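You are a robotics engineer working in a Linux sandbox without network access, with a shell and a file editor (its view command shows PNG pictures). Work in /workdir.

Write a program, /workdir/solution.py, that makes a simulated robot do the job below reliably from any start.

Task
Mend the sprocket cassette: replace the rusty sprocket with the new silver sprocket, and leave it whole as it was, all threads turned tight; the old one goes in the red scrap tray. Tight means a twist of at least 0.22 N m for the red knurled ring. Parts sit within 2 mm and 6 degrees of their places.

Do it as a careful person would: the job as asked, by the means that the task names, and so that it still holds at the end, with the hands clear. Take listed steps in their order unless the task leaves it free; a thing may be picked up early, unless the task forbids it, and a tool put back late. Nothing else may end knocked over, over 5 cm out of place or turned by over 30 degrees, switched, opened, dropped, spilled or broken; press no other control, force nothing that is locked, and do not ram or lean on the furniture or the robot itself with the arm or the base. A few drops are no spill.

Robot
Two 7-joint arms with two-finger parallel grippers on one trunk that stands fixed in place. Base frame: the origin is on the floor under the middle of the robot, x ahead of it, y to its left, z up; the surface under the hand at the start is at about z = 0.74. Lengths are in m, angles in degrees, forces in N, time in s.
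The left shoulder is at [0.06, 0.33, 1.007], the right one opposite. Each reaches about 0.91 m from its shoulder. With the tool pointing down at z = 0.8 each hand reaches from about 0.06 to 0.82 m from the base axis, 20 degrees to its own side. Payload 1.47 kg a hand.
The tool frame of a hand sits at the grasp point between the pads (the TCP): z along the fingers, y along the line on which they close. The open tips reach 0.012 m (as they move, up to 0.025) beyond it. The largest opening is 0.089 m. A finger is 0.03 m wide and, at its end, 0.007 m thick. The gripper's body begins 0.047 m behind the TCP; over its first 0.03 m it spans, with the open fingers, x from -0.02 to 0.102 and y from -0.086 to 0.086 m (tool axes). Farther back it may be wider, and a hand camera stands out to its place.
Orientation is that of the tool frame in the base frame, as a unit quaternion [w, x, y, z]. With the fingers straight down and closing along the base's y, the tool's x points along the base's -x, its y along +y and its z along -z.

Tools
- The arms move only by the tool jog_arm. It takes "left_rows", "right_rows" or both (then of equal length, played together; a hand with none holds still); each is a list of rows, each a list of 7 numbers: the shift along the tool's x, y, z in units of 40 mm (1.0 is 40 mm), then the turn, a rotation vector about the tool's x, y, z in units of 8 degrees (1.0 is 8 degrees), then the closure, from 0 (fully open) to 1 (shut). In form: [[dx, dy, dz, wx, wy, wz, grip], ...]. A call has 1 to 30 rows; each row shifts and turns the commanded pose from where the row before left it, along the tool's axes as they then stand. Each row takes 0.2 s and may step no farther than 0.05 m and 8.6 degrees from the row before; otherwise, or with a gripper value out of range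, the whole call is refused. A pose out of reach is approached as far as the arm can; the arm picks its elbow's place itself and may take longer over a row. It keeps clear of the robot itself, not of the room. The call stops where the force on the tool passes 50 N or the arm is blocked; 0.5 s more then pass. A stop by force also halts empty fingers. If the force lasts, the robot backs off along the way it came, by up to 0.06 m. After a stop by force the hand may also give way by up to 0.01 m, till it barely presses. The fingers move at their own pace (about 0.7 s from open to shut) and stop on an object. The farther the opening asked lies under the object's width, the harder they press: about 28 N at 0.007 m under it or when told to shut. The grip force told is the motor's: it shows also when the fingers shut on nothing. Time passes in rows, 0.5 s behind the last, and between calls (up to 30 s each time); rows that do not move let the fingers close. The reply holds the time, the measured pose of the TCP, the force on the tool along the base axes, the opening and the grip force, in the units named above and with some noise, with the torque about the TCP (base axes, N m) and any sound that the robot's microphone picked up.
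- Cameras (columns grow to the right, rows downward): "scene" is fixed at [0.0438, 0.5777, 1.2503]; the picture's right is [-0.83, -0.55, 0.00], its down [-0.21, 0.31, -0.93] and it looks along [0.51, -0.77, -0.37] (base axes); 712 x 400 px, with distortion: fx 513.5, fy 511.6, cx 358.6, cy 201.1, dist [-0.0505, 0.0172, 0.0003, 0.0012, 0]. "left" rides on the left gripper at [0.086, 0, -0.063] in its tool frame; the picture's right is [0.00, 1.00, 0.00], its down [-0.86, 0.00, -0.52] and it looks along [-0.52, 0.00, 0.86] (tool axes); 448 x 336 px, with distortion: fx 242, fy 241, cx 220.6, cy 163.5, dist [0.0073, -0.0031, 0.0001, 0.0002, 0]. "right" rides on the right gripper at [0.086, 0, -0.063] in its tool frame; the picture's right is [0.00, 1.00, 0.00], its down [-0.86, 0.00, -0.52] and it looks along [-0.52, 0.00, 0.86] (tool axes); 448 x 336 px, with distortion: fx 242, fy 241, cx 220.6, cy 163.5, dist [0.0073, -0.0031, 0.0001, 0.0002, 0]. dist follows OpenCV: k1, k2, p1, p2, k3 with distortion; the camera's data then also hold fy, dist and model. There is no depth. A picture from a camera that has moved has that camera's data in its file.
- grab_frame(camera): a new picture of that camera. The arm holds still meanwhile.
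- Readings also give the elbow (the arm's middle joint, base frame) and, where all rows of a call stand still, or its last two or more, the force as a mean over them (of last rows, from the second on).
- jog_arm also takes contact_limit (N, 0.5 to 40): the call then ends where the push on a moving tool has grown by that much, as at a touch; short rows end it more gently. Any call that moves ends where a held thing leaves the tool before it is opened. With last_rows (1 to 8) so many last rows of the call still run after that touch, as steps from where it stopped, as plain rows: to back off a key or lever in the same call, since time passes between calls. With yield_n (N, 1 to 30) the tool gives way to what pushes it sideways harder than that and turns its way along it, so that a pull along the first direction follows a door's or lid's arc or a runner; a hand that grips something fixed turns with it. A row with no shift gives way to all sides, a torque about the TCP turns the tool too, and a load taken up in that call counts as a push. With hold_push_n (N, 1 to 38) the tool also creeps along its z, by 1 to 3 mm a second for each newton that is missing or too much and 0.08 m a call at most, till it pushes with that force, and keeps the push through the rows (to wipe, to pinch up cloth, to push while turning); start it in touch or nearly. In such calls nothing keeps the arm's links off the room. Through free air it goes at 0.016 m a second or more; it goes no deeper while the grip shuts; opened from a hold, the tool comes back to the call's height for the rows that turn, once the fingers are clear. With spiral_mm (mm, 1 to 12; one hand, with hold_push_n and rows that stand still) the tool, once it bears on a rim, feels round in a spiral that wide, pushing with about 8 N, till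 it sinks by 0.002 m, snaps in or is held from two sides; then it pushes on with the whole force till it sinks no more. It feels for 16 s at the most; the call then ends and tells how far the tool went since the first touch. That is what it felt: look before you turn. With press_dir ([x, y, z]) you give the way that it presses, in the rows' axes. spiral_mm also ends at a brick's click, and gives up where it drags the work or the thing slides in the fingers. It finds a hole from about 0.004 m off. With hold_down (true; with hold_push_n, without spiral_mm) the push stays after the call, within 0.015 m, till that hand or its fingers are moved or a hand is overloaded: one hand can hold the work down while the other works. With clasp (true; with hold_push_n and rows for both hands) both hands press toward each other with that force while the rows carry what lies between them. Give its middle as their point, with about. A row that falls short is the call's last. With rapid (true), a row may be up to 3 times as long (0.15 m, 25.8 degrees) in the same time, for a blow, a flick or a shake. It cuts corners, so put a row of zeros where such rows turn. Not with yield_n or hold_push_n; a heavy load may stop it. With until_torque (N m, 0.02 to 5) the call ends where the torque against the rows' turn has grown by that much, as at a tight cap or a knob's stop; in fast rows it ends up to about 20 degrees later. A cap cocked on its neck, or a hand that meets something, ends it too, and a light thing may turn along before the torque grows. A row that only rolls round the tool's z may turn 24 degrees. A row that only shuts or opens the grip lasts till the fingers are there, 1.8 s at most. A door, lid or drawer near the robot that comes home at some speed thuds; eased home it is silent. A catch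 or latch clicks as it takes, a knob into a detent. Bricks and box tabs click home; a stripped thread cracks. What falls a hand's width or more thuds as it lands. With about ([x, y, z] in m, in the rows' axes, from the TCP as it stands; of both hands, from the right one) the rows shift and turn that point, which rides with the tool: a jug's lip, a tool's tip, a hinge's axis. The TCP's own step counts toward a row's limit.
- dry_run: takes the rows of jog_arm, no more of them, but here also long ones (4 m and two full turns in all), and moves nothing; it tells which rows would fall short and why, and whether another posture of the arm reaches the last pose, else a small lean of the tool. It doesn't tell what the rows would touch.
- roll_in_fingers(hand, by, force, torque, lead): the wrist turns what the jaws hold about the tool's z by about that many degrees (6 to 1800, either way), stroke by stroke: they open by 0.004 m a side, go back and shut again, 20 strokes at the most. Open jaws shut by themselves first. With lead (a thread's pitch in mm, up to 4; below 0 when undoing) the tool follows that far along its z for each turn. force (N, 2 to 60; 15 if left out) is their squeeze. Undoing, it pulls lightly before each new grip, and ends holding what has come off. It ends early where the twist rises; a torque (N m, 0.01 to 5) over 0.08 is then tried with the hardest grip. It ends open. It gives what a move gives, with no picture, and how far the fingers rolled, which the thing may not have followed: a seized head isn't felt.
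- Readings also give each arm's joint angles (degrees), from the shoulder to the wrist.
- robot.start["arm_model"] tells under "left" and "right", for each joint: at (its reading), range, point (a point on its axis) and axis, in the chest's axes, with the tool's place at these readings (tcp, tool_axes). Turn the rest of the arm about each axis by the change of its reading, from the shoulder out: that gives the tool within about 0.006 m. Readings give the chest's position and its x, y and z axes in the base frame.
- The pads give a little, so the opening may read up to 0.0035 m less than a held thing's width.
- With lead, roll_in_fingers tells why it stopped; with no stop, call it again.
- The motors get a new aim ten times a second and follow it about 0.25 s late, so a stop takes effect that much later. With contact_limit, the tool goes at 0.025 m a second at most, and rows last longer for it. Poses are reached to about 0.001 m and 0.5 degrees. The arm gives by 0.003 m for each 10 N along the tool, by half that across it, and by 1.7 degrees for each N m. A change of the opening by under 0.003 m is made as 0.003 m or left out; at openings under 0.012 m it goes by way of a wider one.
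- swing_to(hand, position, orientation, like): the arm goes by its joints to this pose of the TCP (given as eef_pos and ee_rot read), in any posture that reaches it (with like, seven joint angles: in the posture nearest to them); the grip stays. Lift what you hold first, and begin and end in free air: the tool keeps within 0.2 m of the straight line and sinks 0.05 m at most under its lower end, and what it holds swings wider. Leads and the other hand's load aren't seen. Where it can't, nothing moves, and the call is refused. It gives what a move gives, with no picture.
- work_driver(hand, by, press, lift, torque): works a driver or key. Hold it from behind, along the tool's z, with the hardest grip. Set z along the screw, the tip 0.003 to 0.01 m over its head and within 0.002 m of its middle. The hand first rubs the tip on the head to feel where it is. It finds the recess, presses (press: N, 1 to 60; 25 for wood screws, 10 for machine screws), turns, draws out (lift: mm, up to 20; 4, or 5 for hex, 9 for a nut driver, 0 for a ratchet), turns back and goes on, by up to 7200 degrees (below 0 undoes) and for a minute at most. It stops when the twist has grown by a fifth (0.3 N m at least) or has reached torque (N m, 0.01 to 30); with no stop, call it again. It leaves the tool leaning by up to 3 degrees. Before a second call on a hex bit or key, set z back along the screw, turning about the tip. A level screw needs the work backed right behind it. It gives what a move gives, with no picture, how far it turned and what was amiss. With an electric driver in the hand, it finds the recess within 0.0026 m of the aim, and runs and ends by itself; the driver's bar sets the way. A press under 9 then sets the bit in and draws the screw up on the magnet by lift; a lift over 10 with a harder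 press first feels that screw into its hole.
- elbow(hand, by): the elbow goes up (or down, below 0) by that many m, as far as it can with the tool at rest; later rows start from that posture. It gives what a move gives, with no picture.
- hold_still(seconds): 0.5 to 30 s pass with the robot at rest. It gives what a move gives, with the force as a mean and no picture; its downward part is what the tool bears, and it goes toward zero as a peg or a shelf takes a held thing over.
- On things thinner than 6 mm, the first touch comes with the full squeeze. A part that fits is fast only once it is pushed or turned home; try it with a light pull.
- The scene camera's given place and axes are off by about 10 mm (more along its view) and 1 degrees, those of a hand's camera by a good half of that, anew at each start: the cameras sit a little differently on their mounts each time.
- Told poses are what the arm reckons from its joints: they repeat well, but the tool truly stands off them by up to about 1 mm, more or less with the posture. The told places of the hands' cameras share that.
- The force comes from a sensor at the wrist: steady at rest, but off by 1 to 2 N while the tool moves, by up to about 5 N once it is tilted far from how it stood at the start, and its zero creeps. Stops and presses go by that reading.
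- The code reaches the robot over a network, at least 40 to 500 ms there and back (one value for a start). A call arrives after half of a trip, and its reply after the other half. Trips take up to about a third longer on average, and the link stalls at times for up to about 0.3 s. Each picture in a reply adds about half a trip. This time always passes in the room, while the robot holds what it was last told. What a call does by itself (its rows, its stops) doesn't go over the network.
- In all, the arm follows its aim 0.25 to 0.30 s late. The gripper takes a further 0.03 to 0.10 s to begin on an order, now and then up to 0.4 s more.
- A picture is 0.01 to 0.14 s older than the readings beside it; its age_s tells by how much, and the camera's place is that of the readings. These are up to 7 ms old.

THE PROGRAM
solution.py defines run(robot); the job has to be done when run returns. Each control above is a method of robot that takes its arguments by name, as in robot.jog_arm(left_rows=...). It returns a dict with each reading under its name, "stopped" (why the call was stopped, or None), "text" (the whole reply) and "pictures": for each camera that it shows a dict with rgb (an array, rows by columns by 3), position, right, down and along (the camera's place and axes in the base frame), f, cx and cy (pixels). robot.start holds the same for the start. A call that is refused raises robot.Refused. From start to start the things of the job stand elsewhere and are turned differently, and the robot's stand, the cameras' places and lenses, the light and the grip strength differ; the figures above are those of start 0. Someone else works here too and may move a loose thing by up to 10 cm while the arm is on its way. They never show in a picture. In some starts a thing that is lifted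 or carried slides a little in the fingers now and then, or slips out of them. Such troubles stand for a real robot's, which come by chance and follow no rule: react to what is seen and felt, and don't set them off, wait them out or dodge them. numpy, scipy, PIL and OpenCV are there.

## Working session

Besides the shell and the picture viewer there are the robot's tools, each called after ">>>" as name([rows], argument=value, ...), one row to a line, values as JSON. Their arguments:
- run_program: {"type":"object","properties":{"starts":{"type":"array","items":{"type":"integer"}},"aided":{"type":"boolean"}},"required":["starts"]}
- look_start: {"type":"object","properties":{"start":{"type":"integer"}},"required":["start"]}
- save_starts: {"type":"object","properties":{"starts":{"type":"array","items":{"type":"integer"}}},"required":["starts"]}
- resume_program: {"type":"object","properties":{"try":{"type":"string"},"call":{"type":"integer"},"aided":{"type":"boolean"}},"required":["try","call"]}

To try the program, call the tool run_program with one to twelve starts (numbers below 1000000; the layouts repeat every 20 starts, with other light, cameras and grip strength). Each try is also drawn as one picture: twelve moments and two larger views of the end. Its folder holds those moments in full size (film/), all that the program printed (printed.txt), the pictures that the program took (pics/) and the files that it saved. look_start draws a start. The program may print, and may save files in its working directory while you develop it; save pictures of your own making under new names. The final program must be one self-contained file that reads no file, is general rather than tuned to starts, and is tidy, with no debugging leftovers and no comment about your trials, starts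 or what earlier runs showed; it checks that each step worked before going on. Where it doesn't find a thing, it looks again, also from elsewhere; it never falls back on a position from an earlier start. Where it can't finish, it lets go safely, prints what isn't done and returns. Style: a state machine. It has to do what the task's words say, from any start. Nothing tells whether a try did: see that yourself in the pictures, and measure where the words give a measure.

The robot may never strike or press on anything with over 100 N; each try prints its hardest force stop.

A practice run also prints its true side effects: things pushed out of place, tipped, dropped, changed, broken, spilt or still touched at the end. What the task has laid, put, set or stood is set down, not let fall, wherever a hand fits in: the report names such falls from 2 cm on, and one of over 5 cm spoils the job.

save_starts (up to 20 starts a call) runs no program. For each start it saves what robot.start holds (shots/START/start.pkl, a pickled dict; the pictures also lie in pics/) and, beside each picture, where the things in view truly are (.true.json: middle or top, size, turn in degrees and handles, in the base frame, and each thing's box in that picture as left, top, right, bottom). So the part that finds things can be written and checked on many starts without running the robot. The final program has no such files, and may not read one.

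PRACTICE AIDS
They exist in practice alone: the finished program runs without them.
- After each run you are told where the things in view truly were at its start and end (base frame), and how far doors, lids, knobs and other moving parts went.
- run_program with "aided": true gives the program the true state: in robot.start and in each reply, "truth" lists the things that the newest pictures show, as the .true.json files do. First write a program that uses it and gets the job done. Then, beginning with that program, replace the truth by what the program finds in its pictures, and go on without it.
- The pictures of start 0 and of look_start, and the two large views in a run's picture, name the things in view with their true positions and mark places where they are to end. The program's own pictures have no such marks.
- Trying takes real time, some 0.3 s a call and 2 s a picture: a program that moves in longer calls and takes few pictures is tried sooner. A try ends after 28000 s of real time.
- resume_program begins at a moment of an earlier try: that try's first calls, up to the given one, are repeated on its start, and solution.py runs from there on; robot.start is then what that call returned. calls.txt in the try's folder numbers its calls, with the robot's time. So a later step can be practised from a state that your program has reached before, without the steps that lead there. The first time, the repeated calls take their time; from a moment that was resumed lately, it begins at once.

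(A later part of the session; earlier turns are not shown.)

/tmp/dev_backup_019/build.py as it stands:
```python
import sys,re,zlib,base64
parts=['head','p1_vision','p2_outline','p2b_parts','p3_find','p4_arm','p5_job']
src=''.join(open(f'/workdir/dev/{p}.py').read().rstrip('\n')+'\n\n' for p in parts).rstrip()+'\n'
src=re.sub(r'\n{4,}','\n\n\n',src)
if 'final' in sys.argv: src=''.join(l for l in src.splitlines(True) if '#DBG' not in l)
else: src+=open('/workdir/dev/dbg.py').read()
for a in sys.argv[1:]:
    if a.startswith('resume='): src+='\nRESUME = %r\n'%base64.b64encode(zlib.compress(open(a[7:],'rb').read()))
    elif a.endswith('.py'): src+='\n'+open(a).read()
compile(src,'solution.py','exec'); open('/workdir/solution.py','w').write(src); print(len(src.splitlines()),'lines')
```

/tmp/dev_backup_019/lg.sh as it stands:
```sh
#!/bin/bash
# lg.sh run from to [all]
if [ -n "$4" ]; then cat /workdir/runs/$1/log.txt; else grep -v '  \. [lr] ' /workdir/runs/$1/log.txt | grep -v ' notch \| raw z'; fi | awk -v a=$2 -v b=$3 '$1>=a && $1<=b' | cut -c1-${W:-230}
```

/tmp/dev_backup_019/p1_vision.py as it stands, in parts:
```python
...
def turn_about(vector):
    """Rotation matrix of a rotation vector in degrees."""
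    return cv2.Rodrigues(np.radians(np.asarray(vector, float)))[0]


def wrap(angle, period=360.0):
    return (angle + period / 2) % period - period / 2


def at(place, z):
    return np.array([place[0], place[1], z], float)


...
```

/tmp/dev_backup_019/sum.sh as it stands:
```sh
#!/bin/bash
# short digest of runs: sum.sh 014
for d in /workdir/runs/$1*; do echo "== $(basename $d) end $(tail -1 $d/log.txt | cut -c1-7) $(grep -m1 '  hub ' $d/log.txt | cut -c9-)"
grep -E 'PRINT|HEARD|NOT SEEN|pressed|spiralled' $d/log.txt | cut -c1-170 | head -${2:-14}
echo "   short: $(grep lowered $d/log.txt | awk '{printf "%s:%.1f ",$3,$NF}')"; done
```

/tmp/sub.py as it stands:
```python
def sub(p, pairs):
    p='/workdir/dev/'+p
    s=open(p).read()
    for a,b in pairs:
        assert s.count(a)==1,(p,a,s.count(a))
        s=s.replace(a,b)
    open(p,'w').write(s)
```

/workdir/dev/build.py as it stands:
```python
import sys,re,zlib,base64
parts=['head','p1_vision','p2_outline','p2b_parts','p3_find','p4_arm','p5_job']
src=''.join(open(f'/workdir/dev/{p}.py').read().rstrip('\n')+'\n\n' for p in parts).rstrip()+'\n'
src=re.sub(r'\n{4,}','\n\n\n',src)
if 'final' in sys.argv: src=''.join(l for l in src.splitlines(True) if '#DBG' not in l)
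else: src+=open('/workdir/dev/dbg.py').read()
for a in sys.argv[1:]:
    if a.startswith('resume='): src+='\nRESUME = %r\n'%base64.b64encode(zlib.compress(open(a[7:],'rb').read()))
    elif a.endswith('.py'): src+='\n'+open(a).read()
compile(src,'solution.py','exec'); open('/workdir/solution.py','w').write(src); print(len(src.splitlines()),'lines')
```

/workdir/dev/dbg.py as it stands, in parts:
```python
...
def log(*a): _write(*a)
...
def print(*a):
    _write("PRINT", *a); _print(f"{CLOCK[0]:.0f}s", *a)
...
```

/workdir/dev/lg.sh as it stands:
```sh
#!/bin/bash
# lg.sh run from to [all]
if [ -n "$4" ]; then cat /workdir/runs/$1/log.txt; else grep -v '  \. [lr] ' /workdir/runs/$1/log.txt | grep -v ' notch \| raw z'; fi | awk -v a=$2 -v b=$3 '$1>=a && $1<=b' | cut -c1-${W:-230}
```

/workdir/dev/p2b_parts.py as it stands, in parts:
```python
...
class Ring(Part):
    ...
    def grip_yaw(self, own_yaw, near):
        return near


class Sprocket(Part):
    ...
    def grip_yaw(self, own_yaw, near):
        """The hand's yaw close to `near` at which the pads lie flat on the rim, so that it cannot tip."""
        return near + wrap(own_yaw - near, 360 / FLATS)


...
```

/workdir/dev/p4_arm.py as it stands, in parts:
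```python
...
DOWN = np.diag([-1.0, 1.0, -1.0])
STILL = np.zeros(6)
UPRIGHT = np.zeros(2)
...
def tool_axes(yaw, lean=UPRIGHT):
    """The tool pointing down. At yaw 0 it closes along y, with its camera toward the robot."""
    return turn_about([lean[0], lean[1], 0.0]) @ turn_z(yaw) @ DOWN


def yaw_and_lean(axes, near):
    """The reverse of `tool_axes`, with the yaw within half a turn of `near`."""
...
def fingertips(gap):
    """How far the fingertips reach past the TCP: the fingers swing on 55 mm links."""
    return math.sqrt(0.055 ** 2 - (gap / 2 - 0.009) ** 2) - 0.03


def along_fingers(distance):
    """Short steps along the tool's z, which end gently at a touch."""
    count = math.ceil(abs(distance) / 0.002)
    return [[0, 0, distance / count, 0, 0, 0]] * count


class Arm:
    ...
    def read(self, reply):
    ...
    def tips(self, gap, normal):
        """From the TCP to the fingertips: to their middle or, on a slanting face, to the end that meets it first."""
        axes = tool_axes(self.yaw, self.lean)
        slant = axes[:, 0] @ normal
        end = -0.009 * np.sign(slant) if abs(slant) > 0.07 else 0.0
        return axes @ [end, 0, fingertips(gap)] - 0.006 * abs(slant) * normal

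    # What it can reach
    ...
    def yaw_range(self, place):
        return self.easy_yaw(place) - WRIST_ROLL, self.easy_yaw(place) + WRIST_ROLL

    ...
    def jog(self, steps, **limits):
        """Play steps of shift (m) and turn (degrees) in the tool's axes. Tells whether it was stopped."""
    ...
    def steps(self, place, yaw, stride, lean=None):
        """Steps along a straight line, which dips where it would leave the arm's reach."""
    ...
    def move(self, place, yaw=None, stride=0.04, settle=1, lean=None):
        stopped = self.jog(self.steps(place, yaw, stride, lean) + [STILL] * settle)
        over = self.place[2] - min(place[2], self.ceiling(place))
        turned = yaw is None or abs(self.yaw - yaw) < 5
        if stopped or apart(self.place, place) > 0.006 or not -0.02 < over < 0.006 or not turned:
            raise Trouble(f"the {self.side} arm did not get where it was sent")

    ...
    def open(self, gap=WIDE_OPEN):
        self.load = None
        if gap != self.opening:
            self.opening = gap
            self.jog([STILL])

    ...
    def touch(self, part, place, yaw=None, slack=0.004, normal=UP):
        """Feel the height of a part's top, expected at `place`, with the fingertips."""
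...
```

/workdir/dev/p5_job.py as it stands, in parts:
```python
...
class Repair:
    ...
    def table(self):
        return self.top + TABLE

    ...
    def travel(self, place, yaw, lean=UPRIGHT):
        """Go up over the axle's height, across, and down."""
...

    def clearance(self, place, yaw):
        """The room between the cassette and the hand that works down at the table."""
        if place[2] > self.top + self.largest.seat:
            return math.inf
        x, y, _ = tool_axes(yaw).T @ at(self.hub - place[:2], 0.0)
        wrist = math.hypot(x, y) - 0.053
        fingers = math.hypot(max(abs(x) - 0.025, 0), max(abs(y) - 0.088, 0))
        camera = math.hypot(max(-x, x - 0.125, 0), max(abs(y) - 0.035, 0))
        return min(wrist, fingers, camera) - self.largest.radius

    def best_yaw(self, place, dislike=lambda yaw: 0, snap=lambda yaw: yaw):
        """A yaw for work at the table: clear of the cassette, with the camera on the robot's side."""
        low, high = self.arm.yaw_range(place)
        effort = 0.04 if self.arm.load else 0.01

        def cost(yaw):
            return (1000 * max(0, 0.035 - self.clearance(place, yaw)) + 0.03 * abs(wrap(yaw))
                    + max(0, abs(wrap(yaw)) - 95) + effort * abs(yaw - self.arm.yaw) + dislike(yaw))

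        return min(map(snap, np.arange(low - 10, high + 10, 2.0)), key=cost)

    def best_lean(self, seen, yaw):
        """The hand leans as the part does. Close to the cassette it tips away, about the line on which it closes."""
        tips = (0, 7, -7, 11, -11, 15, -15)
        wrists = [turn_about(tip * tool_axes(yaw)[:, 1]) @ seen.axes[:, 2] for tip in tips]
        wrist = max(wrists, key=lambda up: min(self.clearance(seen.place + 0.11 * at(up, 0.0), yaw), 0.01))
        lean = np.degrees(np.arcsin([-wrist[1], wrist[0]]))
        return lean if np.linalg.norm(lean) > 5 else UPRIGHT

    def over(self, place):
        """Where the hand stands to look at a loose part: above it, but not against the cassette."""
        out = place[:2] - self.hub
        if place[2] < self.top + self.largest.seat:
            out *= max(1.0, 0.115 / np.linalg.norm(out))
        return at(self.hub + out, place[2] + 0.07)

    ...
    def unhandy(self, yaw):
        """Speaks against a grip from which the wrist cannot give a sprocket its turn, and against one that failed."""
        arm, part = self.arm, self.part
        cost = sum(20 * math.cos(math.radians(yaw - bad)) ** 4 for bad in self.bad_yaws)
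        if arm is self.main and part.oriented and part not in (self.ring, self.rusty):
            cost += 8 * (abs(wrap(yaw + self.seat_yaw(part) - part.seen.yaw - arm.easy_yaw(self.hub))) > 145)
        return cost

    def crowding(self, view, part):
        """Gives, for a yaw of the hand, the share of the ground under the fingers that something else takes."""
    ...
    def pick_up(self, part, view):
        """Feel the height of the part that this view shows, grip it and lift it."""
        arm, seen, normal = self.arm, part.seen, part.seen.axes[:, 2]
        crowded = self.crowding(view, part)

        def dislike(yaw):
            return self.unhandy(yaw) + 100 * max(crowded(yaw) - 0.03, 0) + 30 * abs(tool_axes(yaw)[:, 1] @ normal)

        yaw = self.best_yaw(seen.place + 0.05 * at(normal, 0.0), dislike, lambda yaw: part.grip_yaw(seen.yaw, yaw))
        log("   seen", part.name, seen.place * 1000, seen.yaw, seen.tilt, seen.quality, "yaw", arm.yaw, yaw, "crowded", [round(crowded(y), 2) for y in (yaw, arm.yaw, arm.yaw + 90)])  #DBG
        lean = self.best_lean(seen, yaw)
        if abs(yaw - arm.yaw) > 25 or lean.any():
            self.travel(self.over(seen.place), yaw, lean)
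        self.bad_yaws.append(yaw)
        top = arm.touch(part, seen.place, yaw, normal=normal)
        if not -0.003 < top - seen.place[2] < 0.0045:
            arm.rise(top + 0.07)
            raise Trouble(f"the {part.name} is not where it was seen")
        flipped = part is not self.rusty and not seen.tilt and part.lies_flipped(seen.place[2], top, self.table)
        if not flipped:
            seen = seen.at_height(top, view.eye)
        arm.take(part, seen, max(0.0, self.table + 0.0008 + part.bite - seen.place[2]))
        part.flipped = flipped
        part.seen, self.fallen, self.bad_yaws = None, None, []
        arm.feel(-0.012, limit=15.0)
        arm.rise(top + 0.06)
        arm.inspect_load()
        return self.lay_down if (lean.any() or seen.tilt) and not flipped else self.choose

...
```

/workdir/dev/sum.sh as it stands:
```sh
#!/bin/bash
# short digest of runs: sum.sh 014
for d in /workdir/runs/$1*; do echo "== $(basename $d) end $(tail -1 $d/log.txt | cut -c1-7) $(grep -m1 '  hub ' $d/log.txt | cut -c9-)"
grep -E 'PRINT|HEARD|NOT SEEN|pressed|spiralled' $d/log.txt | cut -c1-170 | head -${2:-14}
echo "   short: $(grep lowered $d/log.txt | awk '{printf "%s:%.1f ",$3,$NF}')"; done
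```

```bash
cd /workdir; dev/sum.sh 029; W=230 dev/lg.sh 029_start100 181 260 | head -40; grep STATE runs/021_start101/log.txt | tail -22 | head -12; python3 dev/build.py resume=runs/021_start101/state_256.pkl
```

```text
== 029_start100 end  511.9    hub yaw 269.80
 348.1    pressed -0.0504
 511.9 PRINT The cassette is mended and the rusty sprocket lies in the scrap tray.
   short: silver:2.7 silver:0.6 gold:0.0 black:2.8 black:3.0 red:0.2 
 189.4    touch gold sprocket found-expected -0.0649
 197.4       PIC 127 new silver sprocket [0.504, 0.053, 0.766] y-73.0 t0; gold sprocket [0.53, -0.07, 0.922] y-90.0 t0; black sprocket [0.358, -0.09, 0.742] y-89.0 t0; red knurled ring [0.394, -0.006, 0.746] y179.0 t0; rusty sproc
 197.4    in hand gold sprocket offset [-0.4222 0.2125 17.32] deep -0.0029 moved [0.0341 -0.8129 0.0022] -119.91 tilt 0.7091 q 0.777 at [0.5301 -0.0701 0.9242]
 197.4    hub yaw 269.80
 197.4 STATE lay_down gold sprocket #127
 201.5       PIC 130 gold sprocket [0.378, 0.082, 0.845] y-89.0 t0
 201.5    in hand gold sprocket offset [-0.6435 -0.0148 17.36] deep -0.042 moved [-0.027 -0.3161 -0.0382] 0.1842 tilt 0.1623 q 0.8721 at [0.3788 0.0823 0.8472]
 201.5       PIC 131 
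 201.5    spot [0.3784 0.0824] seen 0.8502 not bare 0.
 206.6    put gold sprocket over floor -0.4831 [0.5 0.8 0.2]
 209.7 STATE pull rusty sprocket #135
 218.1    touch rusty sprocket found-expected 0.2794
 226.3       PIC 146 gold sprocket [0.379, 0.082, 0.742] y-89.0 t0; rusty sprocket [0.53, -0.07, 0.922] y-90.0 t0
 226.3    in hand rusty sprocket offset [0.2763 -0.0343 16.76] deep 0.0129 moved [-0.0831 -0.2599 0.0135] 78.66 tilt 0.4136 q 0.9176 at [0.5298 -0.0698 0.9247]
 226.3    hub yaw 269.80
 226.3 STATE scrap rusty sprocket #146
 228.5       PIC 148 rusty sprocket [0.443, -0.216, 0.922] y-102.0 t1
 228.5    tray [[0.4436 -0.2133] 115.35 True]
 230.1       PIC 150 rusty sprocket [0.443, -0.213, 0.851] y-106.0 t1
 230.1    tray [[0.437 -0.1992] 25.35 False]
 236.1    put rusty sprocket over floor -0.4497 [0.2 0. 0.4]
 239.2       PIC 156 rusty sprocket [0.444, -0.213, 0.746] y-106.0 t0
 239.2    scrapped 1.24 1.00
 239.2 STATE fetch silver sprocket #156
 246.7       PIC 161 
 246.7    seen silver sprocket [504.72 53.36 769.26] -73.05 0. 0.976 yaw -40.60 -53.05 crowded [0. 0. 0.]
 253.0    touch silver sprocket found-expected -0.0789
 258.5 STATE note_loss gold sprocket #156
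 259.7 STATE fetch gold sprocket #159
 287.4 STATE lay_down gold sprocket #177
 300.6 STATE pull rusty sprocket #186
 325.2 STATE scrap rusty sprocket #200
 338.9 STATE fetch silver sprocket #210
 361.6 STATE fit silver sprocket #225
 365.4 STATE lay_down silver sprocket #228
 378.7 STATE fetch silver sprocket #236
 399.6 STATE fit silver sprocket #251
 403.6 STATE note_loss silver sprocket #253
 404.8 STATE fetch silver sprocket #256
1662 lines
```

>>> resume_program(try="021_start101", call=256, aided=true)

```text
start 101: the program ran to its end; ended at 565 s after 105 calls; force stops 6, the hardest at 84 N; side effects: none; picture: runs/030_start101/film.png
truly, at the start (base frame, m): new silver sprocket middle [0.611, 0.237, 0.766], turned -91.0 degrees; gold sprocket middle [0.68, 0.08, 0.879], turned -90.0 degrees; black sprocket middle [0.68, 0.08, 0.884], turned -90.0 degrees; red knurled ring middle [0.68, 0.08, 0.888], turned -90.0 degrees; rusty sprocket middle [0.68, 0.08, 0.874], turned -90.0 degrees; scrap tray top [0.572, -0.088, 0.744], turned -89.0 degrees; red scrap tray middle [0.572, -0.088, 0.752], turned -89.0 degrees
truly, at the end (base frame, m): new silver sprocket middle [0.62, 0.194, 0.752], turned -98.0 degrees; black sprocket middle [0.503, 0.208, 0.742], turned -90.0 degrees; red knurled ring middle [0.536, 0.123, 0.746], turned -170.0 degrees; rusty sprocket middle [0.57, -0.088, 0.746], turned -136.0 degrees; scrap tray top [0.572, -0.088, 0.744], turned -89.0 degrees; sprocket board middle [0.65, 0.312, 0.754], turned -91.0 degrees; cassette leaflet middle [0.911, 0.119, 0.873], turned -97.0 degrees; red scrap tray middle [0.572, -0.088, 0.752], turned -89.0 degrees; brass striker ring middle [0.701, 0.468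, 0.763], turned -90.0 degrees; dome board middle [0.717, 0.494, 0.752], turned -90.0 degrees
437s the silver sprocket is not where it was seen
456s the silver sprocket is not where it was seen
474s the silver sprocket is not where it was seen
492s the left arm did not get where it was sent
502s the left arm did not get where it was sent
512s the left arm did not get where it was sent
522s the left arm did not get where it was sent
532s the left arm did not get where it was sent
542s the left arm did not get where it was sent
543s the left arm did not get where it was sent
553s the left arm did not get where it was sent
563s the left arm did not get where it was sent
564s the left arm did not get where it was sent
564s Not done: the silver sprocket is not on the hub; the gold sprocket is not on the hub; the black sprocket is not on the hub; the red ring is not on the hub; the ring is not tightened.
```

```bash
cd /workdir; W=250 dev/lg.sh 030_start101 404 505 all | head -70
```

```text
 407.3       . l #257 6 [678.80 80.50 951.40] 23.18 off [-0.9 0.1 0.2] J [14 44 14 57 -10 80 -130] F [0.5 -0.2 0.1] T [0.03 0.06 -0.01] gap 88.70 0.2  
 407.3       PIC 258 new silver sprocket [0.62, 0.194, 0.752] y-98.0 t25; black sprocket [0.503, 0.208, 0.742] y-90.0 t0; red knurled ring [0.536, 0.123, 0.746] y-170.0 t0; rusty sprocket [0.57, -0.088, 0.746] y-136.0 t0; red scrap tray [0.572, -0.08
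 407.3    on hub None
 409.9       . l #259 8 [551.50 203.20 1020.20] 30.49 off [-0.5 0.4 -0.4] J [1 6 14 102 -2 72 -134] F [0.2 -0.3 0.] T [0.07 0.02 0.] gap 88.70 0.1  
 409.9       PIC 260 gold sprocket [0.463, 0.292, 0.742] y-102.0 t0
 419.4       . l #261 swing_to [620.90 193.10 995.60] 309.07 off [0.1 -0.1 0.4] J [35 22 -27 86 10 75 136] F [0.5 -0.2 -0.1] T [0.04 0.06 -0.01] gap 88.70 0.  
 420.7       . l #262 3 [620.80 193.50 941.00] 309.07 off [-0. 0.3 -0.2] J [35 24 -26 92 12 67 135] F [0.5 -0.2 -0.1] T [0.05 0.05 0.] gap 88.70 0.  
 422.5       . l #263 5 [620.80 193.70 822.60] 309.07 off [-0. 0.5 -0.4] J [34 32 -23 100 16 51 132] F [0.5 -0.1 0.] T [0.03 0.06 0.] gap 88.70 0.2  
 422.5       PIC 264 
 422.5    notch silver sprocket 0.2281 0.2007 yaw -96.42 expected None
 422.5    seen silver sprocket [620.19 193.02 755.01] -96.42 25.22 0.8027 yaw 309.07 283.58 crowded [0. 0. 0.]
 424.4       . l #265 4 [620.50 193.00 941.60] 309.07 off [-0.3 -0.2 0.4] J [35 24 -26 92 11 66 136] F [0.5 0.1 0.] T [-0.01 0.05 -0.01] gap 88.70 0.  
 425.6       . l #266 3 [620.60 193.50 994.80] 309.07 off [0.1 0.5 -0.4] J [34 22 -26 86 10 75 136] F [0.4 0. -0.1] T [0.01 0.05 0.] gap 88.70 0.  
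 426.9       . l #267 swing_to [620.50 193.20 994.50] 283.40 off [0.3 0.2 -0.7] J [18 20 -5 86 2 74 116] F [0.4 0. -0.2] T [0.01 0.05 -0.01] gap 88.70 0.2  
 428.2       . l #268 3 [619.80 192.80 940.50] 283.61 off [-0.4 -0.2 -0.7] J [23 24 -7 89 -8 70 123] F [0.3 0. -0.2] T [0.03 0.04 0.02] gap 88.70 0.1  
 429.9       . l #269 5 [620.40 193.70 824.50] 283.61 off [0.2 0.7 -0.5] J [23 32 -7 97 -8 55 125] F [0.4 0. 0.] T [0.02 0.04 0.01] gap 88.70 0.1  
 431.2       . l #270 1 [620.40 193.60 824.50] 283.61 off [0.2 0.6 -0.5] J [23 32 -7 97 -8 55 125] F [0.5 -0.1 0.] T [0.03 0.05 0.01] gap 42.40 0.  
 432.3       . l #271 2 [623.20 177.40 824.60] 283.61 off [0.1 0.4 -0.4] J [24 34 -6 95 -7 56 126] F [0.3 -0.1 0.] T [0.03 0.04 0.01] gap 42.40 0.1  
 434.9       . l #272 16 [624.20 176.30 790.90] 283.61 off [1.30 -3.00 20.10] J [24 37 -7 95 -7 52 127] F [0.4 -0.1 0.2] T [0.02 0.04 0.02] gap 42.40 0. STOP 
 434.9    touch silver sprocket found-expected 13.04
 435.9       . l #273 2 [623.90 176.20 793.00] 283.61 off [-0.3 -0.1 0.1] J [24 37 -7 95 -7 52 127] F [0.3 -0.1 0.] T [0.04 0.05 0.01] gap 42.40 0.  
 437.2       . l #274 3 [624.10 176.00 837.80] 283.61 off [-0.1 -0.3 -0.3] J [24 33 -7 94 -7 58 126] F [0.4 0. -0.2] T [0.03 0.04 0.01] gap 42.40 0.  
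 437.2 PRINT the silver sprocket is not where it was seen
 437.2 STATE fetch silver sprocket #274
 438.5       . l #275 1 [624.10 176.00 837.70] 283.61 off [-0.1 -0.3 -0.4] J [24 33 -7 94 -7 58 126] F [0.3 0.1 -0.2] T [0.02 0.04 0.01] gap 88.70 0.2  
 440.0       . l #276 4 [624.30 175.10 940.90] 283.61 off [0.1 -1.20 -0.3] J [25 27 -7 86 -7 72 124] F [0.4 -0.2 -0.3] T [0.05 0.04 0.01] gap 88.70 0.  
 441.7       . l #277 5 [620.30 191.70 941.90] 265.22 off [0.1 -1.30 0.7] J [17 22 -3 92 1 66 98] F [0.7 -0.1 0.2] T [0.03 0.09 0.01] gap 88.70 0.  
 443.4       . l #278 5 [619.20 192.70 824.00] 265.38 off [-1.00 -0.3 -1.00] J [17 30 -3 101 2 50 98] F [0.4 0. 0.] T [0.01 0.05 0.] gap 88.70 0.  
 443.4       PIC 279 
 443.4    notch silver sprocket 0.2469 -0.6042 yaw -96.52 expected -96.42
 443.4    seen silver sprocket [619.82 193.18 754.93] -96.52 25.16 0.8349 yaw 265.38 283.48 crowded [0. 0. 0.]
 445.2       . l #280 4 [620.50 192.10 941.40] 265.38 off [0.3 -0.9 0.2] J [17 22 -4 92 2 66 98] F [0.5 -0.2 0.1] T [0.05 0.05 0.01] gap 88.70 0.  
 446.9       . l #281 5 [619.80 192.40 940.20] 283.45 off [-0. -0.8 -1.00] J [24 25 -8 88 -7 71 122] F [0.3 -0.1 -0.1] T [0.03 0.05 0.01] gap 88.70 0.1  
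 448.6       . l #282 5 [619.60 192.30 824.00] 283.45 off [-0.2 -0.9 -0.9] J [24 32 -8 96 -7 55 124] F [0.3 0. 0.] T [0.02 0.04 0.01] gap 88.70 0.  
 449.8       . l #283 1 [619.60 192.20 824.30] 283.45 off [-0.2 -1.00 -0.6] J [24 32 -8 97 -7 55 124] F [0.2 0. 0.1] T [0.02 0.03 0.] gap 42.00 0.1  
 450.9       . l #284 2 [621.80 176.30 824.50] 283.45 off [-0.9 -0.9 -0.4] J [25 34 -8 94 -6 56 126] F [0.2 -0.2 -0.1] T [0.05 0.03 0.] gap 42.00 0.  
 453.5       . l #285 16 [622.90 175.70 790.80] 283.45 off [0.4 -3.80 20.10] J [25 37 -8 95 -6 52 126] F [0.3 -0.1 -0.1] T [0.03 0.04 0.01] gap 42.00 0.1 STOP 
 453.5    touch silver sprocket found-expected 13.26
 454.6       . l #286 2 [622.60 174.50 793.10] 283.45 off [-0.3 -1.20 0.3] J [25 37 -8 95 -6 53 126] F [0.3 0.1 -0.1] T [0.02 0.04 0.01] gap 42.00 0.1  
 455.9       . l #287 3 [622.60 175.00 838.30] 283.45 off [-0.3 -0.7 0.1] J [26 33 -8 93 -6 58 125] F [0.3 -0.1 -0.2] T [0.03 0.03 0.01] gap 42.00 0.  
 455.9 PRINT the silver sprocket is not where it was seen
 455.9 STATE fetch silver sprocket #287
 457.2       . l #288 1 [622.70 174.90 838.30] 283.45 off [-0.2 -0.8 0.1] J [26 33 -8 93 -6 58 125] F [0.3 0. 0.] T [0.02 0.04 0.01] gap 88.30 0.1  
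 458.6       . l #289 4 [623.80 175.10 941.30] 283.45 off [0.9 -0.6 0.1] J [26 27 -9 85 -6 73 123] F [0.2 0. -0.2] T [0.03 0.03 0.] gap 88.30 0.  
 460.3       . l #290 5 [620.70 192.40 941.20] 265.22 off [0.9 -0.8 -0.] J [18 22 -5 92 2 66 98] F [0.5 0. -0.1] T [0.02 0.07 -0.01] gap 88.30 0.  
 462.0       . l #291 5 [619.80 193.20 825.10] 265.22 off [-0. 0. 0.2] J [18 30 -4 100 3 50 97] F [0.4 0. -0.1] T [0.02 0.06 0.] gap 88.30 0.1  
 462.0       PIC 292 
 462.0    notch silver sprocket 0.2516 0.2371 yaw -96.45 expected -96.52
 462.0    seen silver sprocket [619.97 193.25 755.05] -96.45 25.20 0.8809 yaw 265.22 263.55 crowded [0. 0. 0.]
 463.8       . l #293 4 [620.30 193.00 941.50] 265.22 off [0.5 -0.2 0.3] J [18 22 -5 92 2 66 98] F [0.3 -0.1 0.] T [0.03 0.04 0.01] gap 88.30 0.  
 465.1       . l #294 3 [621.60 192.20 941.70] 263.64 off [1.60 -1.00 0.5] J [22 30 -6 80 -5 79 101] F [0.2 -0.1 0.] T [0.04 0.02 0.] gap 88.30 0.2  
 466.9       . l #295 5 [619.80 193.00 824.40] 263.64 off [-0.2 -0.2 -0.6] J [22 36 -6 90 -5 63 103] F [0.3 0. 0.] T [0.02 0.05 0.01] gap 88.30 0.  
 468.2       . l #296 1 [619.90 193.00 824.80] 263.64 off [-0.1 -0.2 -0.2] J [22 36 -6 90 -5 63 103] F [0.3 0.1 0.1] T [0.01 0.03 0.01] gap 41.60 0.1  
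 469.3       . l #297 2 [622.00 176.20 825.00] 263.48 off [0.3 -0.9 -0.] J [23 37 -6 87 -5 64 104] F [0.2 0. 0.] T [0.02 0.02 0.02] gap 41.60 0.1  
 472.0       . l #298 16 [621.40 176.80 788.20] 263.64 off [1.00 -2.60 17.30] J [23 40 -6 89 -5 60 104] F [0.2 0. -0.1] T [0.02 0.03 0.] gap 41.60 0. STOP 
 472.0    touch silver sprocket found-expected 10.26
 473.1       . l #299 2 [622.20 176.60 790.40] 263.64 off [0.8 -0.2 0.2] J [23 40 -6 88 -5 60 104] F [0.3 -0.1 0.] T [0.03 0.04 0.01] gap 41.60 0.  
 474.4       . l #300 3 [621.40 176.90 835.00] 263.64 off [0. 0.1 -0.3] J [23 36 -6 87 -5 66 104] F [0.3 -0.1 -0.1] T [0.04 0.05 0.02] gap 41.60 0.1  
 474.4 PRINT the silver sprocket is not where it was seen
 474.4 STATE fetch silver sprocket #300
 475.6       . l #301 1 [621.50 176.70 835.20] 263.64 off [0.1 -0.1 -0.1] J [23 36 -6 87 -5 66 104] F [0.4 -0.1 -0.1] T [0.03 0.05 0.01] gap 88.70 0.1  
 477.1       . l #302 4 [621.20 176.60 941.80] 263.56 off [-0.2 -0.2 0.6] J [23 31 -7 78 -5 80 102] F [0.3 -0.2 -0.1] T [0.05 0.03 0.01] gap 88.70 0.1  
 478.4       . l #303 3 [621.20 176.30 995.00] 263.64 off [0. -0.3 -0.2] J [23 30 -7 70 -4 88 101] F [0.2 -0.1 0.] T [0.02 0.01 0.] gap 88.70 0.  
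 483.9       . l #304 swing_to [619.60 193.20 995.50] 23.43 off [-0.4 -0. 0.3] J [-2 21 20 86 -7 74 -138] F [0.3 -0.2 -0.1] T [0.05 0.03 0.] gap 88.70 0.2  
 485.2       . l #305 3 [619.30 193.70 940.40] 23.43 off [-0.7 0.5 -0.8] J [-2 23 19 93 -8 66 -138] F [0.3 -0.3 -0.2] T [0.05 0.03 0.] gap 88.70 0.1  
 486.9       . l #306 5 [620.00 192.90 824.70] 23.43 off [0. -0.3 -0.3] J [-2 31 18 101 -12 50 -135] F [0.4 0. -0.2] T [0.02 0.05 0.] gap 88.70 0.1  
 486.9       PIC 307 
 486.9    notch silver sprocket 0.3755 0.2932 yaw -96.48 expected -96.45
 486.9    seen silver sprocket [620.17 193.10 754.83] -96.48 25.17 0.9353 yaw 23.43 23.52 crowded [0. 0. 0.]
 488.8       . l #308 4 [619.50 193.00 941.90] 23.43 off [-0.5 -0.2 0.7] J [-3 23 20 93 -9 66 -137] F [0.3 0. -0.2] T [0.03 0.04 0.] gap 88.70 0.  
```

View /workdir/runs/030_start101/film.png

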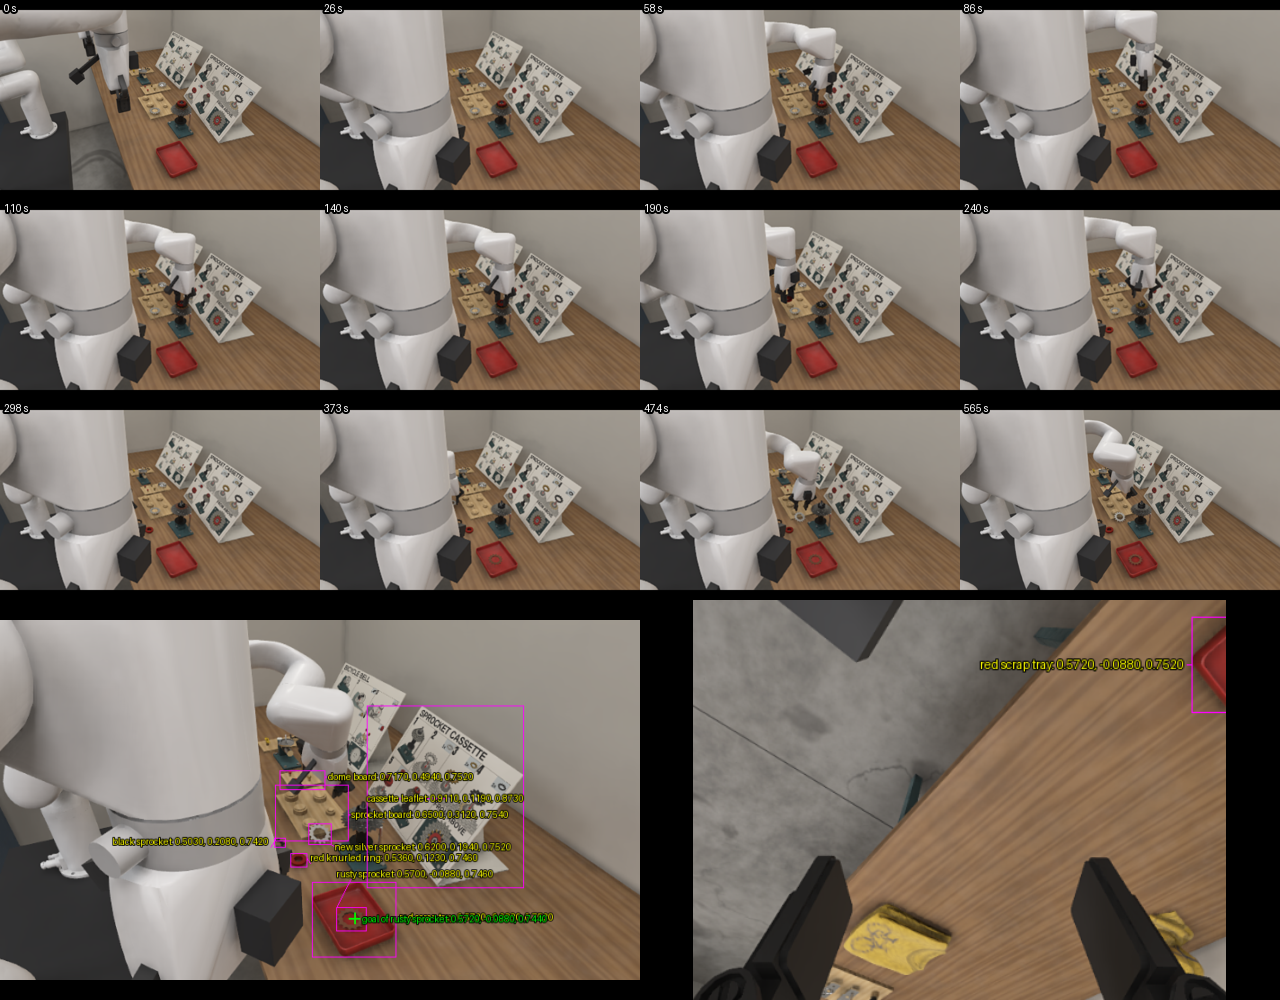

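```bash
cd /workdir; W=330 dev/lg.sh 030_start101 488 525 all | head -30; cat runs/030_start101/calls.txt | sed -n '268,274p;308,314p' | cut -c1-200; ls runs/030_start101/pics | tail
```

```text
 488.8       . l #308 4 [619.50 193.00 941.90] 23.43 off [-0.5 -0.2 0.7] J [-3 23 20 93 -9 66 -137] F [0.3 0. -0.2] T [0.03 0.04 0.] gap 88.70 0.  
 490.5       . l #309 5 [620.50 193.30 941.70] 23.65 off [0.3 0.2 0.5] J [14 26 14 91 -39 75 -115] F [0.2 0. -0.1] T [0.03 0.02 0.03] gap 88.70 0.1  
 492.1       . l #310 5 [619.90 192.10 854.40] 23.51 off [-0.3 -1.00 29.60] J [14 32 13 96 -42 66 -109] F [0.2 0. -0.3] T [0.06 0.01 0.03] gap 88.70 0.1 STOP stops so far: 1, the hardest at 76 N | stopped in row 5 (left hand): the force on the tool passed its limit at 76 N (the readings are from after the stop); the commanded po
 492.1 PRINT the left arm did not get where it was sent
 492.1 STATE fetch silver sprocket #310
 493.6       . l #311 4 [619.30 192.60 942.30] 23.65 off [-0.6 0.5 1.10] J [14 26 14 91 -39 75 -115] F [0.2 -0.1 -0.2] T [0.04 0.01 0.02] gap 88.70 0.1  stops so far: 1, the hardest at 76 N
 495.2       . l #312 5 [619.90 193.80 942.50] 23.18 off [-0.3 0.7 1.30] J [-3 23 20 92 -9 66 -137] F [0.4 -0.2 -0.2] T [0.04 0.05 0.] gap 88.70 0.  stops so far: 1, the hardest at 76 N
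 496.9       . l #313 5 [619.80 193.80 825.60] 23.32 off [-0.4 0.7 0.8] J [-2 31 19 101 -12 51 -135] F [0.3 -0.3 -0.1] T [0.06 0.05 0.] gap 88.70 0.3  stops so far: 1, the hardest at 76 N
 496.9       PIC 314 
 496.9    notch silver sprocket 0.3649 0.4108 yaw -96.45 expected -96.48
 496.9    seen silver sprocket [620.20 193.29 755.02] -96.45 25.05 0.9115 yaw 23.32 23.55 crowded [0. 0. 0.]
 498.8       . l #315 4 [619.60 193.40 942.50] 23.32 off [-0.6 0.3 1.30] J [-4 23 21 93 -9 66 -137] F [0.3 0. -0.1] T [0.02 0.05 -0.01] gap 88.70 0.  stops so far: 1, the hardest at 76 N
 500.5       . l #316 5 [619.70 193.80 942.30] 23.77 off [-0.5 0.5 1.10] J [14 26 15 91 -39 76 -115] F [0.1 -0.1 -0.2] T [0.04 0.01 0.02] gap 88.70 0.  stops so far: 1, the hardest at 76 N
 502.0       . l #317 5 [620.30 195.20 853.50] 23.48 off [0.1 1.90 28.50] J [13 31 14 97 -42 65 -109] F [1.10 0.2 0.7] T [0. 0.14 0.09] gap 88.70 0.1 STOP stops so far: 2, the hardest at 84 N | stopped in row 5 (left hand): the force on the tool passed its limit at 84 N (the readings are from after the stop); the commanded pose 
 502.0 PRINT the left arm did not get where it was sent
 502.0 STATE fetch silver sprocket #317
 503.5       . l #318 4 [620.90 193.20 942.30] 23.91 off [0.6 -2.00 1.10] J [14 26 15 90 -39 76 -115] F [0.3 -0.2 -0.1] T [0.06 0.03 0.02] gap 88.70 0.  stops so far: 2, the hardest at 84 N
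 505.2       . l #319 5 [619.90 192.90 940.80] 23.32 off [-0.3 -0.4 -0.4] J [-4 23 21 93 -9 66 -137] F [0.2 -0.1 -0.2] T [0.03 0.03 -0.01] gap 88.70 0.  stops so far: 2, the hardest at 84 N
 506.9       . l #320 5 [619.60 193.50 824.10] 23.43 off [-0.6 0.2 -0.9] J [-3 31 19 101 -13 50 -134] F [0.3 -0.1 -0.1] T [0.04 0.04 0.] gap 88.70 0.  stops so far: 2, the hardest at 84 N
 506.9       PIC 321 
 506.9    notch silver sprocket 0.3656 0.4522 yaw -96.36 expected -96.45
 506.9    seen silver sprocket [620.06 193.27 755.13] -96.36 25.28 0.9103 yaw 23.43 23.64 crowded [0. 0. 0.]
 508.7       . l #322 4 [620.30 193.30 941.60] 23.43 off [0.1 0. 0.4] J [-4 23 22 93 -9 66 -137] F [0.4 -0.3 0.1] T [0.06 0.05 0.01] gap 88.70 0.  stops so far: 2, the hardest at 84 N
 510.4       . l #323 5 [619.90 193.00 941.10] 23.53 off [-0.2 -0.3 -0.1] J [13 26 16 91 -40 76 -115] F [0.3 0. -0.1] T [0.03 0.03 0.03] gap 88.70 0.1  stops so far: 2, the hardest at 84 N
 511.9       . l #324 5 [619.80 193.80 855.20] 23.53 off [-0.3 0.5 30.10] J [13 32 14 96 -43 67 -108] F [0.7 -0.2 0.1] T [0.05 0.08 0.07] gap 88.70 0.1 STOP stops so far: 3, the hardest at 84 N | stopped in row 5 (left hand): the force on the tool passed its limit at 62 N (the readings are from after the stop); the commanded pos
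 511.9 PRINT the left arm did not get where it was sent
 511.9 STATE fetch silver sprocket #324
 513.4       . l #325 4 [619.80 193.10 941.40] 23.53 off [0. -0.7 0.2] J [13 26 16 90 -39 76 -115] F [0.5 -0.1 -0.2] T [0.05 0.06 0.05] gap 88.70 0.1  stops so far: 3, the hardest at 84 N
 515.1       . l #326 5 [620.30 192.40 941.50] 23.32 off [0.2 -0.9 0.3] J [-4 23 22 92 -9 66 -137] F [0.5 -0.2 -0.2] T [0.04 0.07 0.] gap 88.70 0.  stops so far: 3, the hardest at 84 N
 516.8       . l #327 5 [619.50 193.20 825.20] 23.32 off [-0.6 -0.1 0.1] J [-4 31 20 101 -13 51 -134] F [0.2 -0.1 -0.2] T [0.04 0.03 0.] gap 88.70 0.1  stops so far: 3, the hardest at 84 N
268 428.2 s jog_arm
269 429.9 s jog_arm
270 431.2 s jog_arm
271 432.3 s jog_arm
272 434.9 s jog_arm
273 435.9 s jog_arm
274 437.2 s jog_arm
308 488.8 s jog_arm
309 490.5 s jog_arm
310 492.1 s jog_arm
311 493.6 s jog_arm
312 495.2 s jog_arm
313 496.9 s jog_arm
314 497.0 s grab_frame
372_left.json
372_left.png
379_left.json
379_left.png
387_left.json
387_left.png
395_left.json
395_left.png
403_left.json
403_left.png
```

```bash
cd /workdir; cp -r dev /tmp/dev_backup_030; python3 - <<'E'
exec(open('/tmp/sub.py').read())
sub('p4_arm.py',[
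('''def along_fingers(distance):''','''def reach_to(axes, gap, normal):
    """From the TCP to the fingertips: to their middle or, on a slanting face, to the end that meets it first."""
    slant = axes[:, 0] @ normal
    end = -0.009 * np.sign(slant) if abs(slant) > 0.07 else 0.0
    return axes @ [end, 0, fingertips(gap)] - 0.006 * abs(slant) * normal


def along_fingers(distance):'''),
('''        """From the TCP to the fingertips: to their middle or, on a slanting face, to the end that meets it first."""
        axes = tool_axes(self.yaw, self.lean)
        slant = axes[:, 0] @ normal
        end = -0.009 * np.sign(slant) if abs(slant) > 0.07 else 0.0
        return axes @ [end, 0, fingertips(gap)] - 0.006 * abs(slant) * normal
''','''        return reach_to(tool_axes(self.yaw, self.lean), gap, normal)
'''),
('''        stopped = self.jog(self.steps(place, yaw, stride, lean) + [STILL] * settle)
''','''        """Go on a straight line. The hand leans only where room is scarce, so it then stops at a touch."""
        limits = {"contact_limit": 12.0} if self.lean.any() else {}
        stopped = self.jog(self.steps(place, yaw, stride, lean) + [STILL] * settle, **limits)
'''),
])
sub('p5_job.py',[
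('''    def clearance(self, place, yaw):
        """The room between the cassette and the hand that works down at the table."""
        if place[2] > self.top + self.largest.seat:
            return math.inf
        x, y, _ = tool_axes(yaw).T @ at(self.hub - place[:2], 0.0)
''','''    def clearance(self, place, axes):
        """The room between the cassette and the hand that works down at the table."""
        widest = at(self.hub, self.top + self.largest.seat)
        if place[2] > widest[2]:
            return math.inf
        x, y, _ = (widest - place) @ axes
'''),
('''    def best_yaw(self, place, dislike=lambda yaw: 0, snap=lambda yaw: yaw):
        """A yaw for work at the table: clear of the cassette, with the camera on the robot's side."""
        low, high = self.arm.yaw_range(place)
        effort = 0.04 if self.arm.load else 0.01

        def cost(yaw):
            return (1000 * max(0, 0.035 - self.clearance(place, yaw)) + 0.03 * abs(wrap(yaw))
                    + max(0, abs(wrap(yaw)) - 95) + effort * abs(yaw - self.arm.yaw) + dislike(yaw))

        return min(map(snap, np.arange(low - 10, high + 10, 2.0)), key=cost)

    def best_lean(self, seen, yaw):
        """The hand leans as the part does. Close to the cassette it tips away, about the line on which it closes."""
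        tips = (0, 7, -7, 11, -11, 15, -15)
        wrists = [turn_about(tip * tool_axes(yaw)[:, 1]) @ seen.axes[:, 2] for tip in tips]
        wrist = max(wrists, key=lambda up: min(self.clearance(seen.place + 0.11 * at(up, 0.0), yaw), 0.01))
        lean = np.degrees(np.arcsin([-wrist[1], wrist[0]]))
        return lean if np.linalg.norm(lean) > 5 else UPRIGHT
''','''    def awkwardness(self, place, yaw, lean=UPRIGHT):
        """Low where the hand is clear of the cassette, has its camera on the robot's side and turns little."""
        room = self.clearance(place, tool_axes(yaw, lean))
        return (1000 * max(0, 0.035 - room) + 5000 * max(0, 0.01 - room)
                + 0.03 * abs(wrap(yaw)) + max(0, abs(wrap(yaw)) - 95)
                + (0.04 if self.arm.load else 0.01) * abs(yaw - self.arm.yaw))

    def yaws(self, place):
        low, high = self.arm.yaw_range(place)
        return np.arange(low - 10, high + 10, 2.0)

    def best_yaw(self, place, dislike=lambda yaw: 0):
        return min(self.yaws(place), key=lambda yaw: self.awkwardness(place, yaw) + dislike(yaw))

    def best_grip(self, part, crowded):
        """The hand's yaw and lean for a loose part. It closes in the part's plane, and may tip about that line."""
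        seen, normal, options = part.seen, part.seen.axes[:, 2], []
        square = yaw_and_lean(seen.axes @ DOWN, 0.0)[1]
        for turn in {round(part.grip_yaw(seen.yaw, yaw), 3) for yaw in self.yaws(seen.place)}:
            cost = self.unhandy(turn) + 100 * max(crowded(turn) - 0.03, 0) + 30 * abs(tool_axes(turn)[:, 1] @ normal)
            for tip in np.outer((0, 7, 11, 15, 20, 25, 30), (1, -1)).flat:
                yaw, lean = yaw_and_lean(tool_axes(turn, square) @ turn_about([0, tip, 0]), turn)
                if abs(tip) <= 15 or np.linalg.norm(lean) <= 15:
                    lean = lean if np.linalg.norm(lean) > 5 else UPRIGHT
                    place = seen.place - reach_to(tool_axes(yaw, lean), part.width, normal)
                    options.append((cost + 2.5 * abs(tip) + self.awkwardness(place, yaw, lean), yaw, lean))
        return min(options, key=lambda option: option[0])[1:]
'''),
('''        crowded = self.crowding(view, part)

        def dislike(yaw):
            return self.unhandy(yaw) + 100 * max(crowded(yaw) - 0.03, 0) + 30 * abs(tool_axes(yaw)[:, 1] @ normal)

        yaw = self.best_yaw(seen.place + 0.05 * at(normal, 0.0), dislike, lambda yaw: part.grip_yaw(seen.yaw, yaw))
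        log("   seen", part.name, seen.place * 1000, seen.yaw, seen.tilt, seen.quality, "yaw", arm.yaw, yaw, "crowded", [round(crowded(y), 2) for y in (yaw, arm.yaw, arm.yaw + 90)])  #DBG
        lean = self.best_lean(seen, yaw)
        if abs(yaw - arm.yaw) > 25 or lean.any():
            self.travel(self.over(seen.place), yaw, lean)
        self.bad_yaws.append(yaw)
''','''        yaw, lean = self.best_grip(part, self.crowding(view, part))
        log("   seen", part.name, seen.place * 1000, seen.yaw, seen.tilt, seen.quality, "yaw", arm.yaw, yaw, "lean", lean, "room", self.clearance(seen.place - reach_to(tool_axes(yaw, lean), part.width, normal), tool_axes(yaw, lean)))  #DBG
        self.bad_yaws.append(yaw)
        if abs(yaw - arm.yaw) > 25 or lean.any():
            self.travel(self.over(seen.place), yaw, lean)
'''),
])
E
cat > dev/stopfit.py <<'E'
class _Stop(BaseException): pass
_ls = log_state
def log_state(job, state):
    _ls(job, state)
    if state.__name__ in ("check_seat", "pull"): raise _Stop()
_run = run
def run(robot):
    try: _run(robot)
    except _Stop: print("test ends here")
E
python3 dev/build.py resume=runs/021_start101/state_256.pkl dev/stopfit.py
```

```text
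1681 lines
```

>>> resume_program(try="021_start101", call=256, aided=true)

```text
start 101: the program ran to its end; ended at 566 s after 91 calls; force stops 0; side effects: cassette large is still touched; picture: runs/031_start101/film.png
truly, at the start (base frame, m): new silver sprocket middle [0.611, 0.237, 0.766], turned -91.0 degrees; gold sprocket middle [0.68, 0.08, 0.879], turned -90.0 degrees; black sprocket middle [0.68, 0.08, 0.884], turned -90.0 degrees; red knurled ring middle [0.68, 0.08, 0.888], turned -90.0 degrees; rusty sprocket middle [0.68, 0.08, 0.874], turned -90.0 degrees; scrap tray top [0.572, -0.088, 0.744], turned -89.0 degrees; red scrap tray middle [0.572, -0.088, 0.752], turned -89.0 degrees
truly, at the end (base frame, m): new silver sprocket middle [0.68, 0.08, 0.875], turned -90.0 degrees; black sprocket middle [0.503, 0.208, 0.742], turned -90.0 degrees; red knurled ring middle [0.536, 0.123, 0.746], turned -170.0 degrees; rusty sprocket middle [0.57, -0.088, 0.746], turned -136.0 degrees; scrap tray top [0.572, -0.088, 0.744], turned -89.0 degrees; cassette leaflet middle [0.911, 0.119, 0.873], turned -97.0 degrees; red scrap tray middle [0.572, -0.088, 0.752], turned -89.0 degrees; sprocket board middle [0.65, 0.312, 0.754], turned -91.0 degrees; dome board middle [0.717, 0.494, 0.752], turned -90.0 degrees; bell dome middle [0.765, 0.494, 0.765], turned -90.0 degrees
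457s the silver sprocket does not come down where it should
462s the silver sprocket has slid in the fingers
484s the silver sprocket does not come down where it should
494s the silver sprocket has slid in the fingers
519s the silver sprocket slipped out of the fingers
566s test ends here
```

```bash
cd /workdir; W=220 dev/lg.sh 031_start101 420 570 | grep -v 'PIC [0-9]* $' | cut -c1-220
```

```text
 423.0    seen silver sprocket [620.05 192.76 754.85] -96.45 25.28 0.8116 yaw 309.07 283.13 lean [0. 0.] room 0.0143
 436.5    touch silver sprocket found-expected 0.023
 444.4       PIC 279 new silver sprocket [0.62, 0.192, 0.792] y-96.0 t24
 444.4    in hand silver sprocket offset [7.46 -0.0938 20.12] deep -0.1502 moved [0.3502 -0.8793 -0.1473] 1.26 tilt 24.42 q 0.4863 at [0.6198 0.1919 0.7956]
 444.4 STATE lay_down silver sprocket #279
 450.1       PIC 283 new silver sprocket [0.518, 0.372, 0.842] y-96.0 t24
 450.1    in hand silver sprocket offset [7.34 -0.0619 20.17] deep -0.2009 moved [0.0594 -0.1145 -0.0504] 0.047 tilt 24.14 q 0.5695 at [0.5182 0.3717 0.8445]
 450.1    spot [0.5197 0.3644] seen 0.5806 not bare 0.0062
 455.8    put silver sprocket over floor -8.29 [0.1 0.6 2.30]
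 457.2 PRINT the silver sprocket does not come down where it should
 457.2 STATE fit silver sprocket #287
 461.7       PIC 290 new silver sprocket [0.677, 0.087, 0.922] y-91.0 t14
 461.7    in hand silver sprocket NOT SEEN
 461.7 PRINT the silver sprocket has slid in the fingers
 461.7 STATE lay_down silver sprocket #290
 471.3       PIC 293 new silver sprocket [0.523, 0.078, 0.998] y-1.0 t14
 477.0       PIC 297 new silver sprocket [0.488, 0.039, 0.842] y-3.0 t14
 477.0    in hand silver sprocket NOT SEEN
 477.0       PIC 298 new silver sprocket [0.488, 0.039, 0.843] y-3.0 t14
 477.0    spot [0.4957 0.0404] seen 0.5702 not bare 0.
 482.7    put silver sprocket over floor -8.47 [0. 0.1 1.50]
 484.1 PRINT the silver sprocket does not come down where it should
 484.1 STATE fit silver sprocket #301
 493.8       PIC 305 new silver sprocket [0.678, 0.087, 0.921] y-90.0 t14
 493.8    in hand silver sprocket NOT SEEN
 493.8 PRINT the silver sprocket has slid in the fingers
 493.8 STATE lay_down silver sprocket #305
 505.1       PIC 310 new silver sprocket [0.524, 0.078, 0.997] y-1.0 t14
 509.0       PIC 313 new silver sprocket [0.524, 0.246, 0.997] y17.0 t14
 512.8       PIC 316 new silver sprocket [0.483, 0.388, 0.843] y25.0 t14
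 512.8    in hand silver sprocket offset [6.85 -1.35 21.19] deep -1.23 moved [1.24 -0.599 -1.03] 55.48 tilt 9.72 q 0.4735 at [0.4838 0.3869 0.8439]
 512.8    spot [0.4877 0.3924] seen 0.6254 not bare 0.
 518.6 HEARD stopped in row 14 (left hand): the held thing left the tool; the commanded pose is now the measured one
 518.6 PRINT the silver sprocket slipped out of the fingers
 518.6 STATE note_loss silver sprocket #319
 519.9       PIC 321 new silver sprocket [0.49, 0.387, 0.742] y24.0 t0
 519.9 STATE fetch silver sprocket #322
 525.8    on hub None
 534.4    seen silver sprocket [489.50 386.96 745.85] 23.37 0. 0.9856 yaw 42.56 43.37 lean [0. 0.] room 0.2194
 541.2    touch silver sprocket found-expected -0.6796
 549.1       PIC 340 new silver sprocket [0.489, 0.387, 0.785] y24.0 t1
 549.1    in hand silver sprocket offset [-0.8806 0.2109 17.69] deep 0.0417 moved [0.1422 0.2622 0.0425] -0.0427 tilt 0.8737 q 0.9713 at [0.4897 0.3878 0.7877]
 549.1 STATE fit silver sprocket #340
 558.9       PIC 344 new silver sprocket [0.68, 0.08, 0.924] y-90.0 t1
 558.9    in hand silver sprocket offset [-0.0431 -0.3819 17.67] deep 0.0597 moved [-0.8404 0.5886 0.02] -0.151 tilt 0.6169 q 0.9261 at [0.6795 0.0803 0.9265]
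 562.3    aim error [0.0465 0.446 -0.4142] 0.2061
 565.5    lowered silver sprocket short -0.0155
 565.5 STATE check_seat silver sprocket #347
 565.5 PRINT test ends here
```

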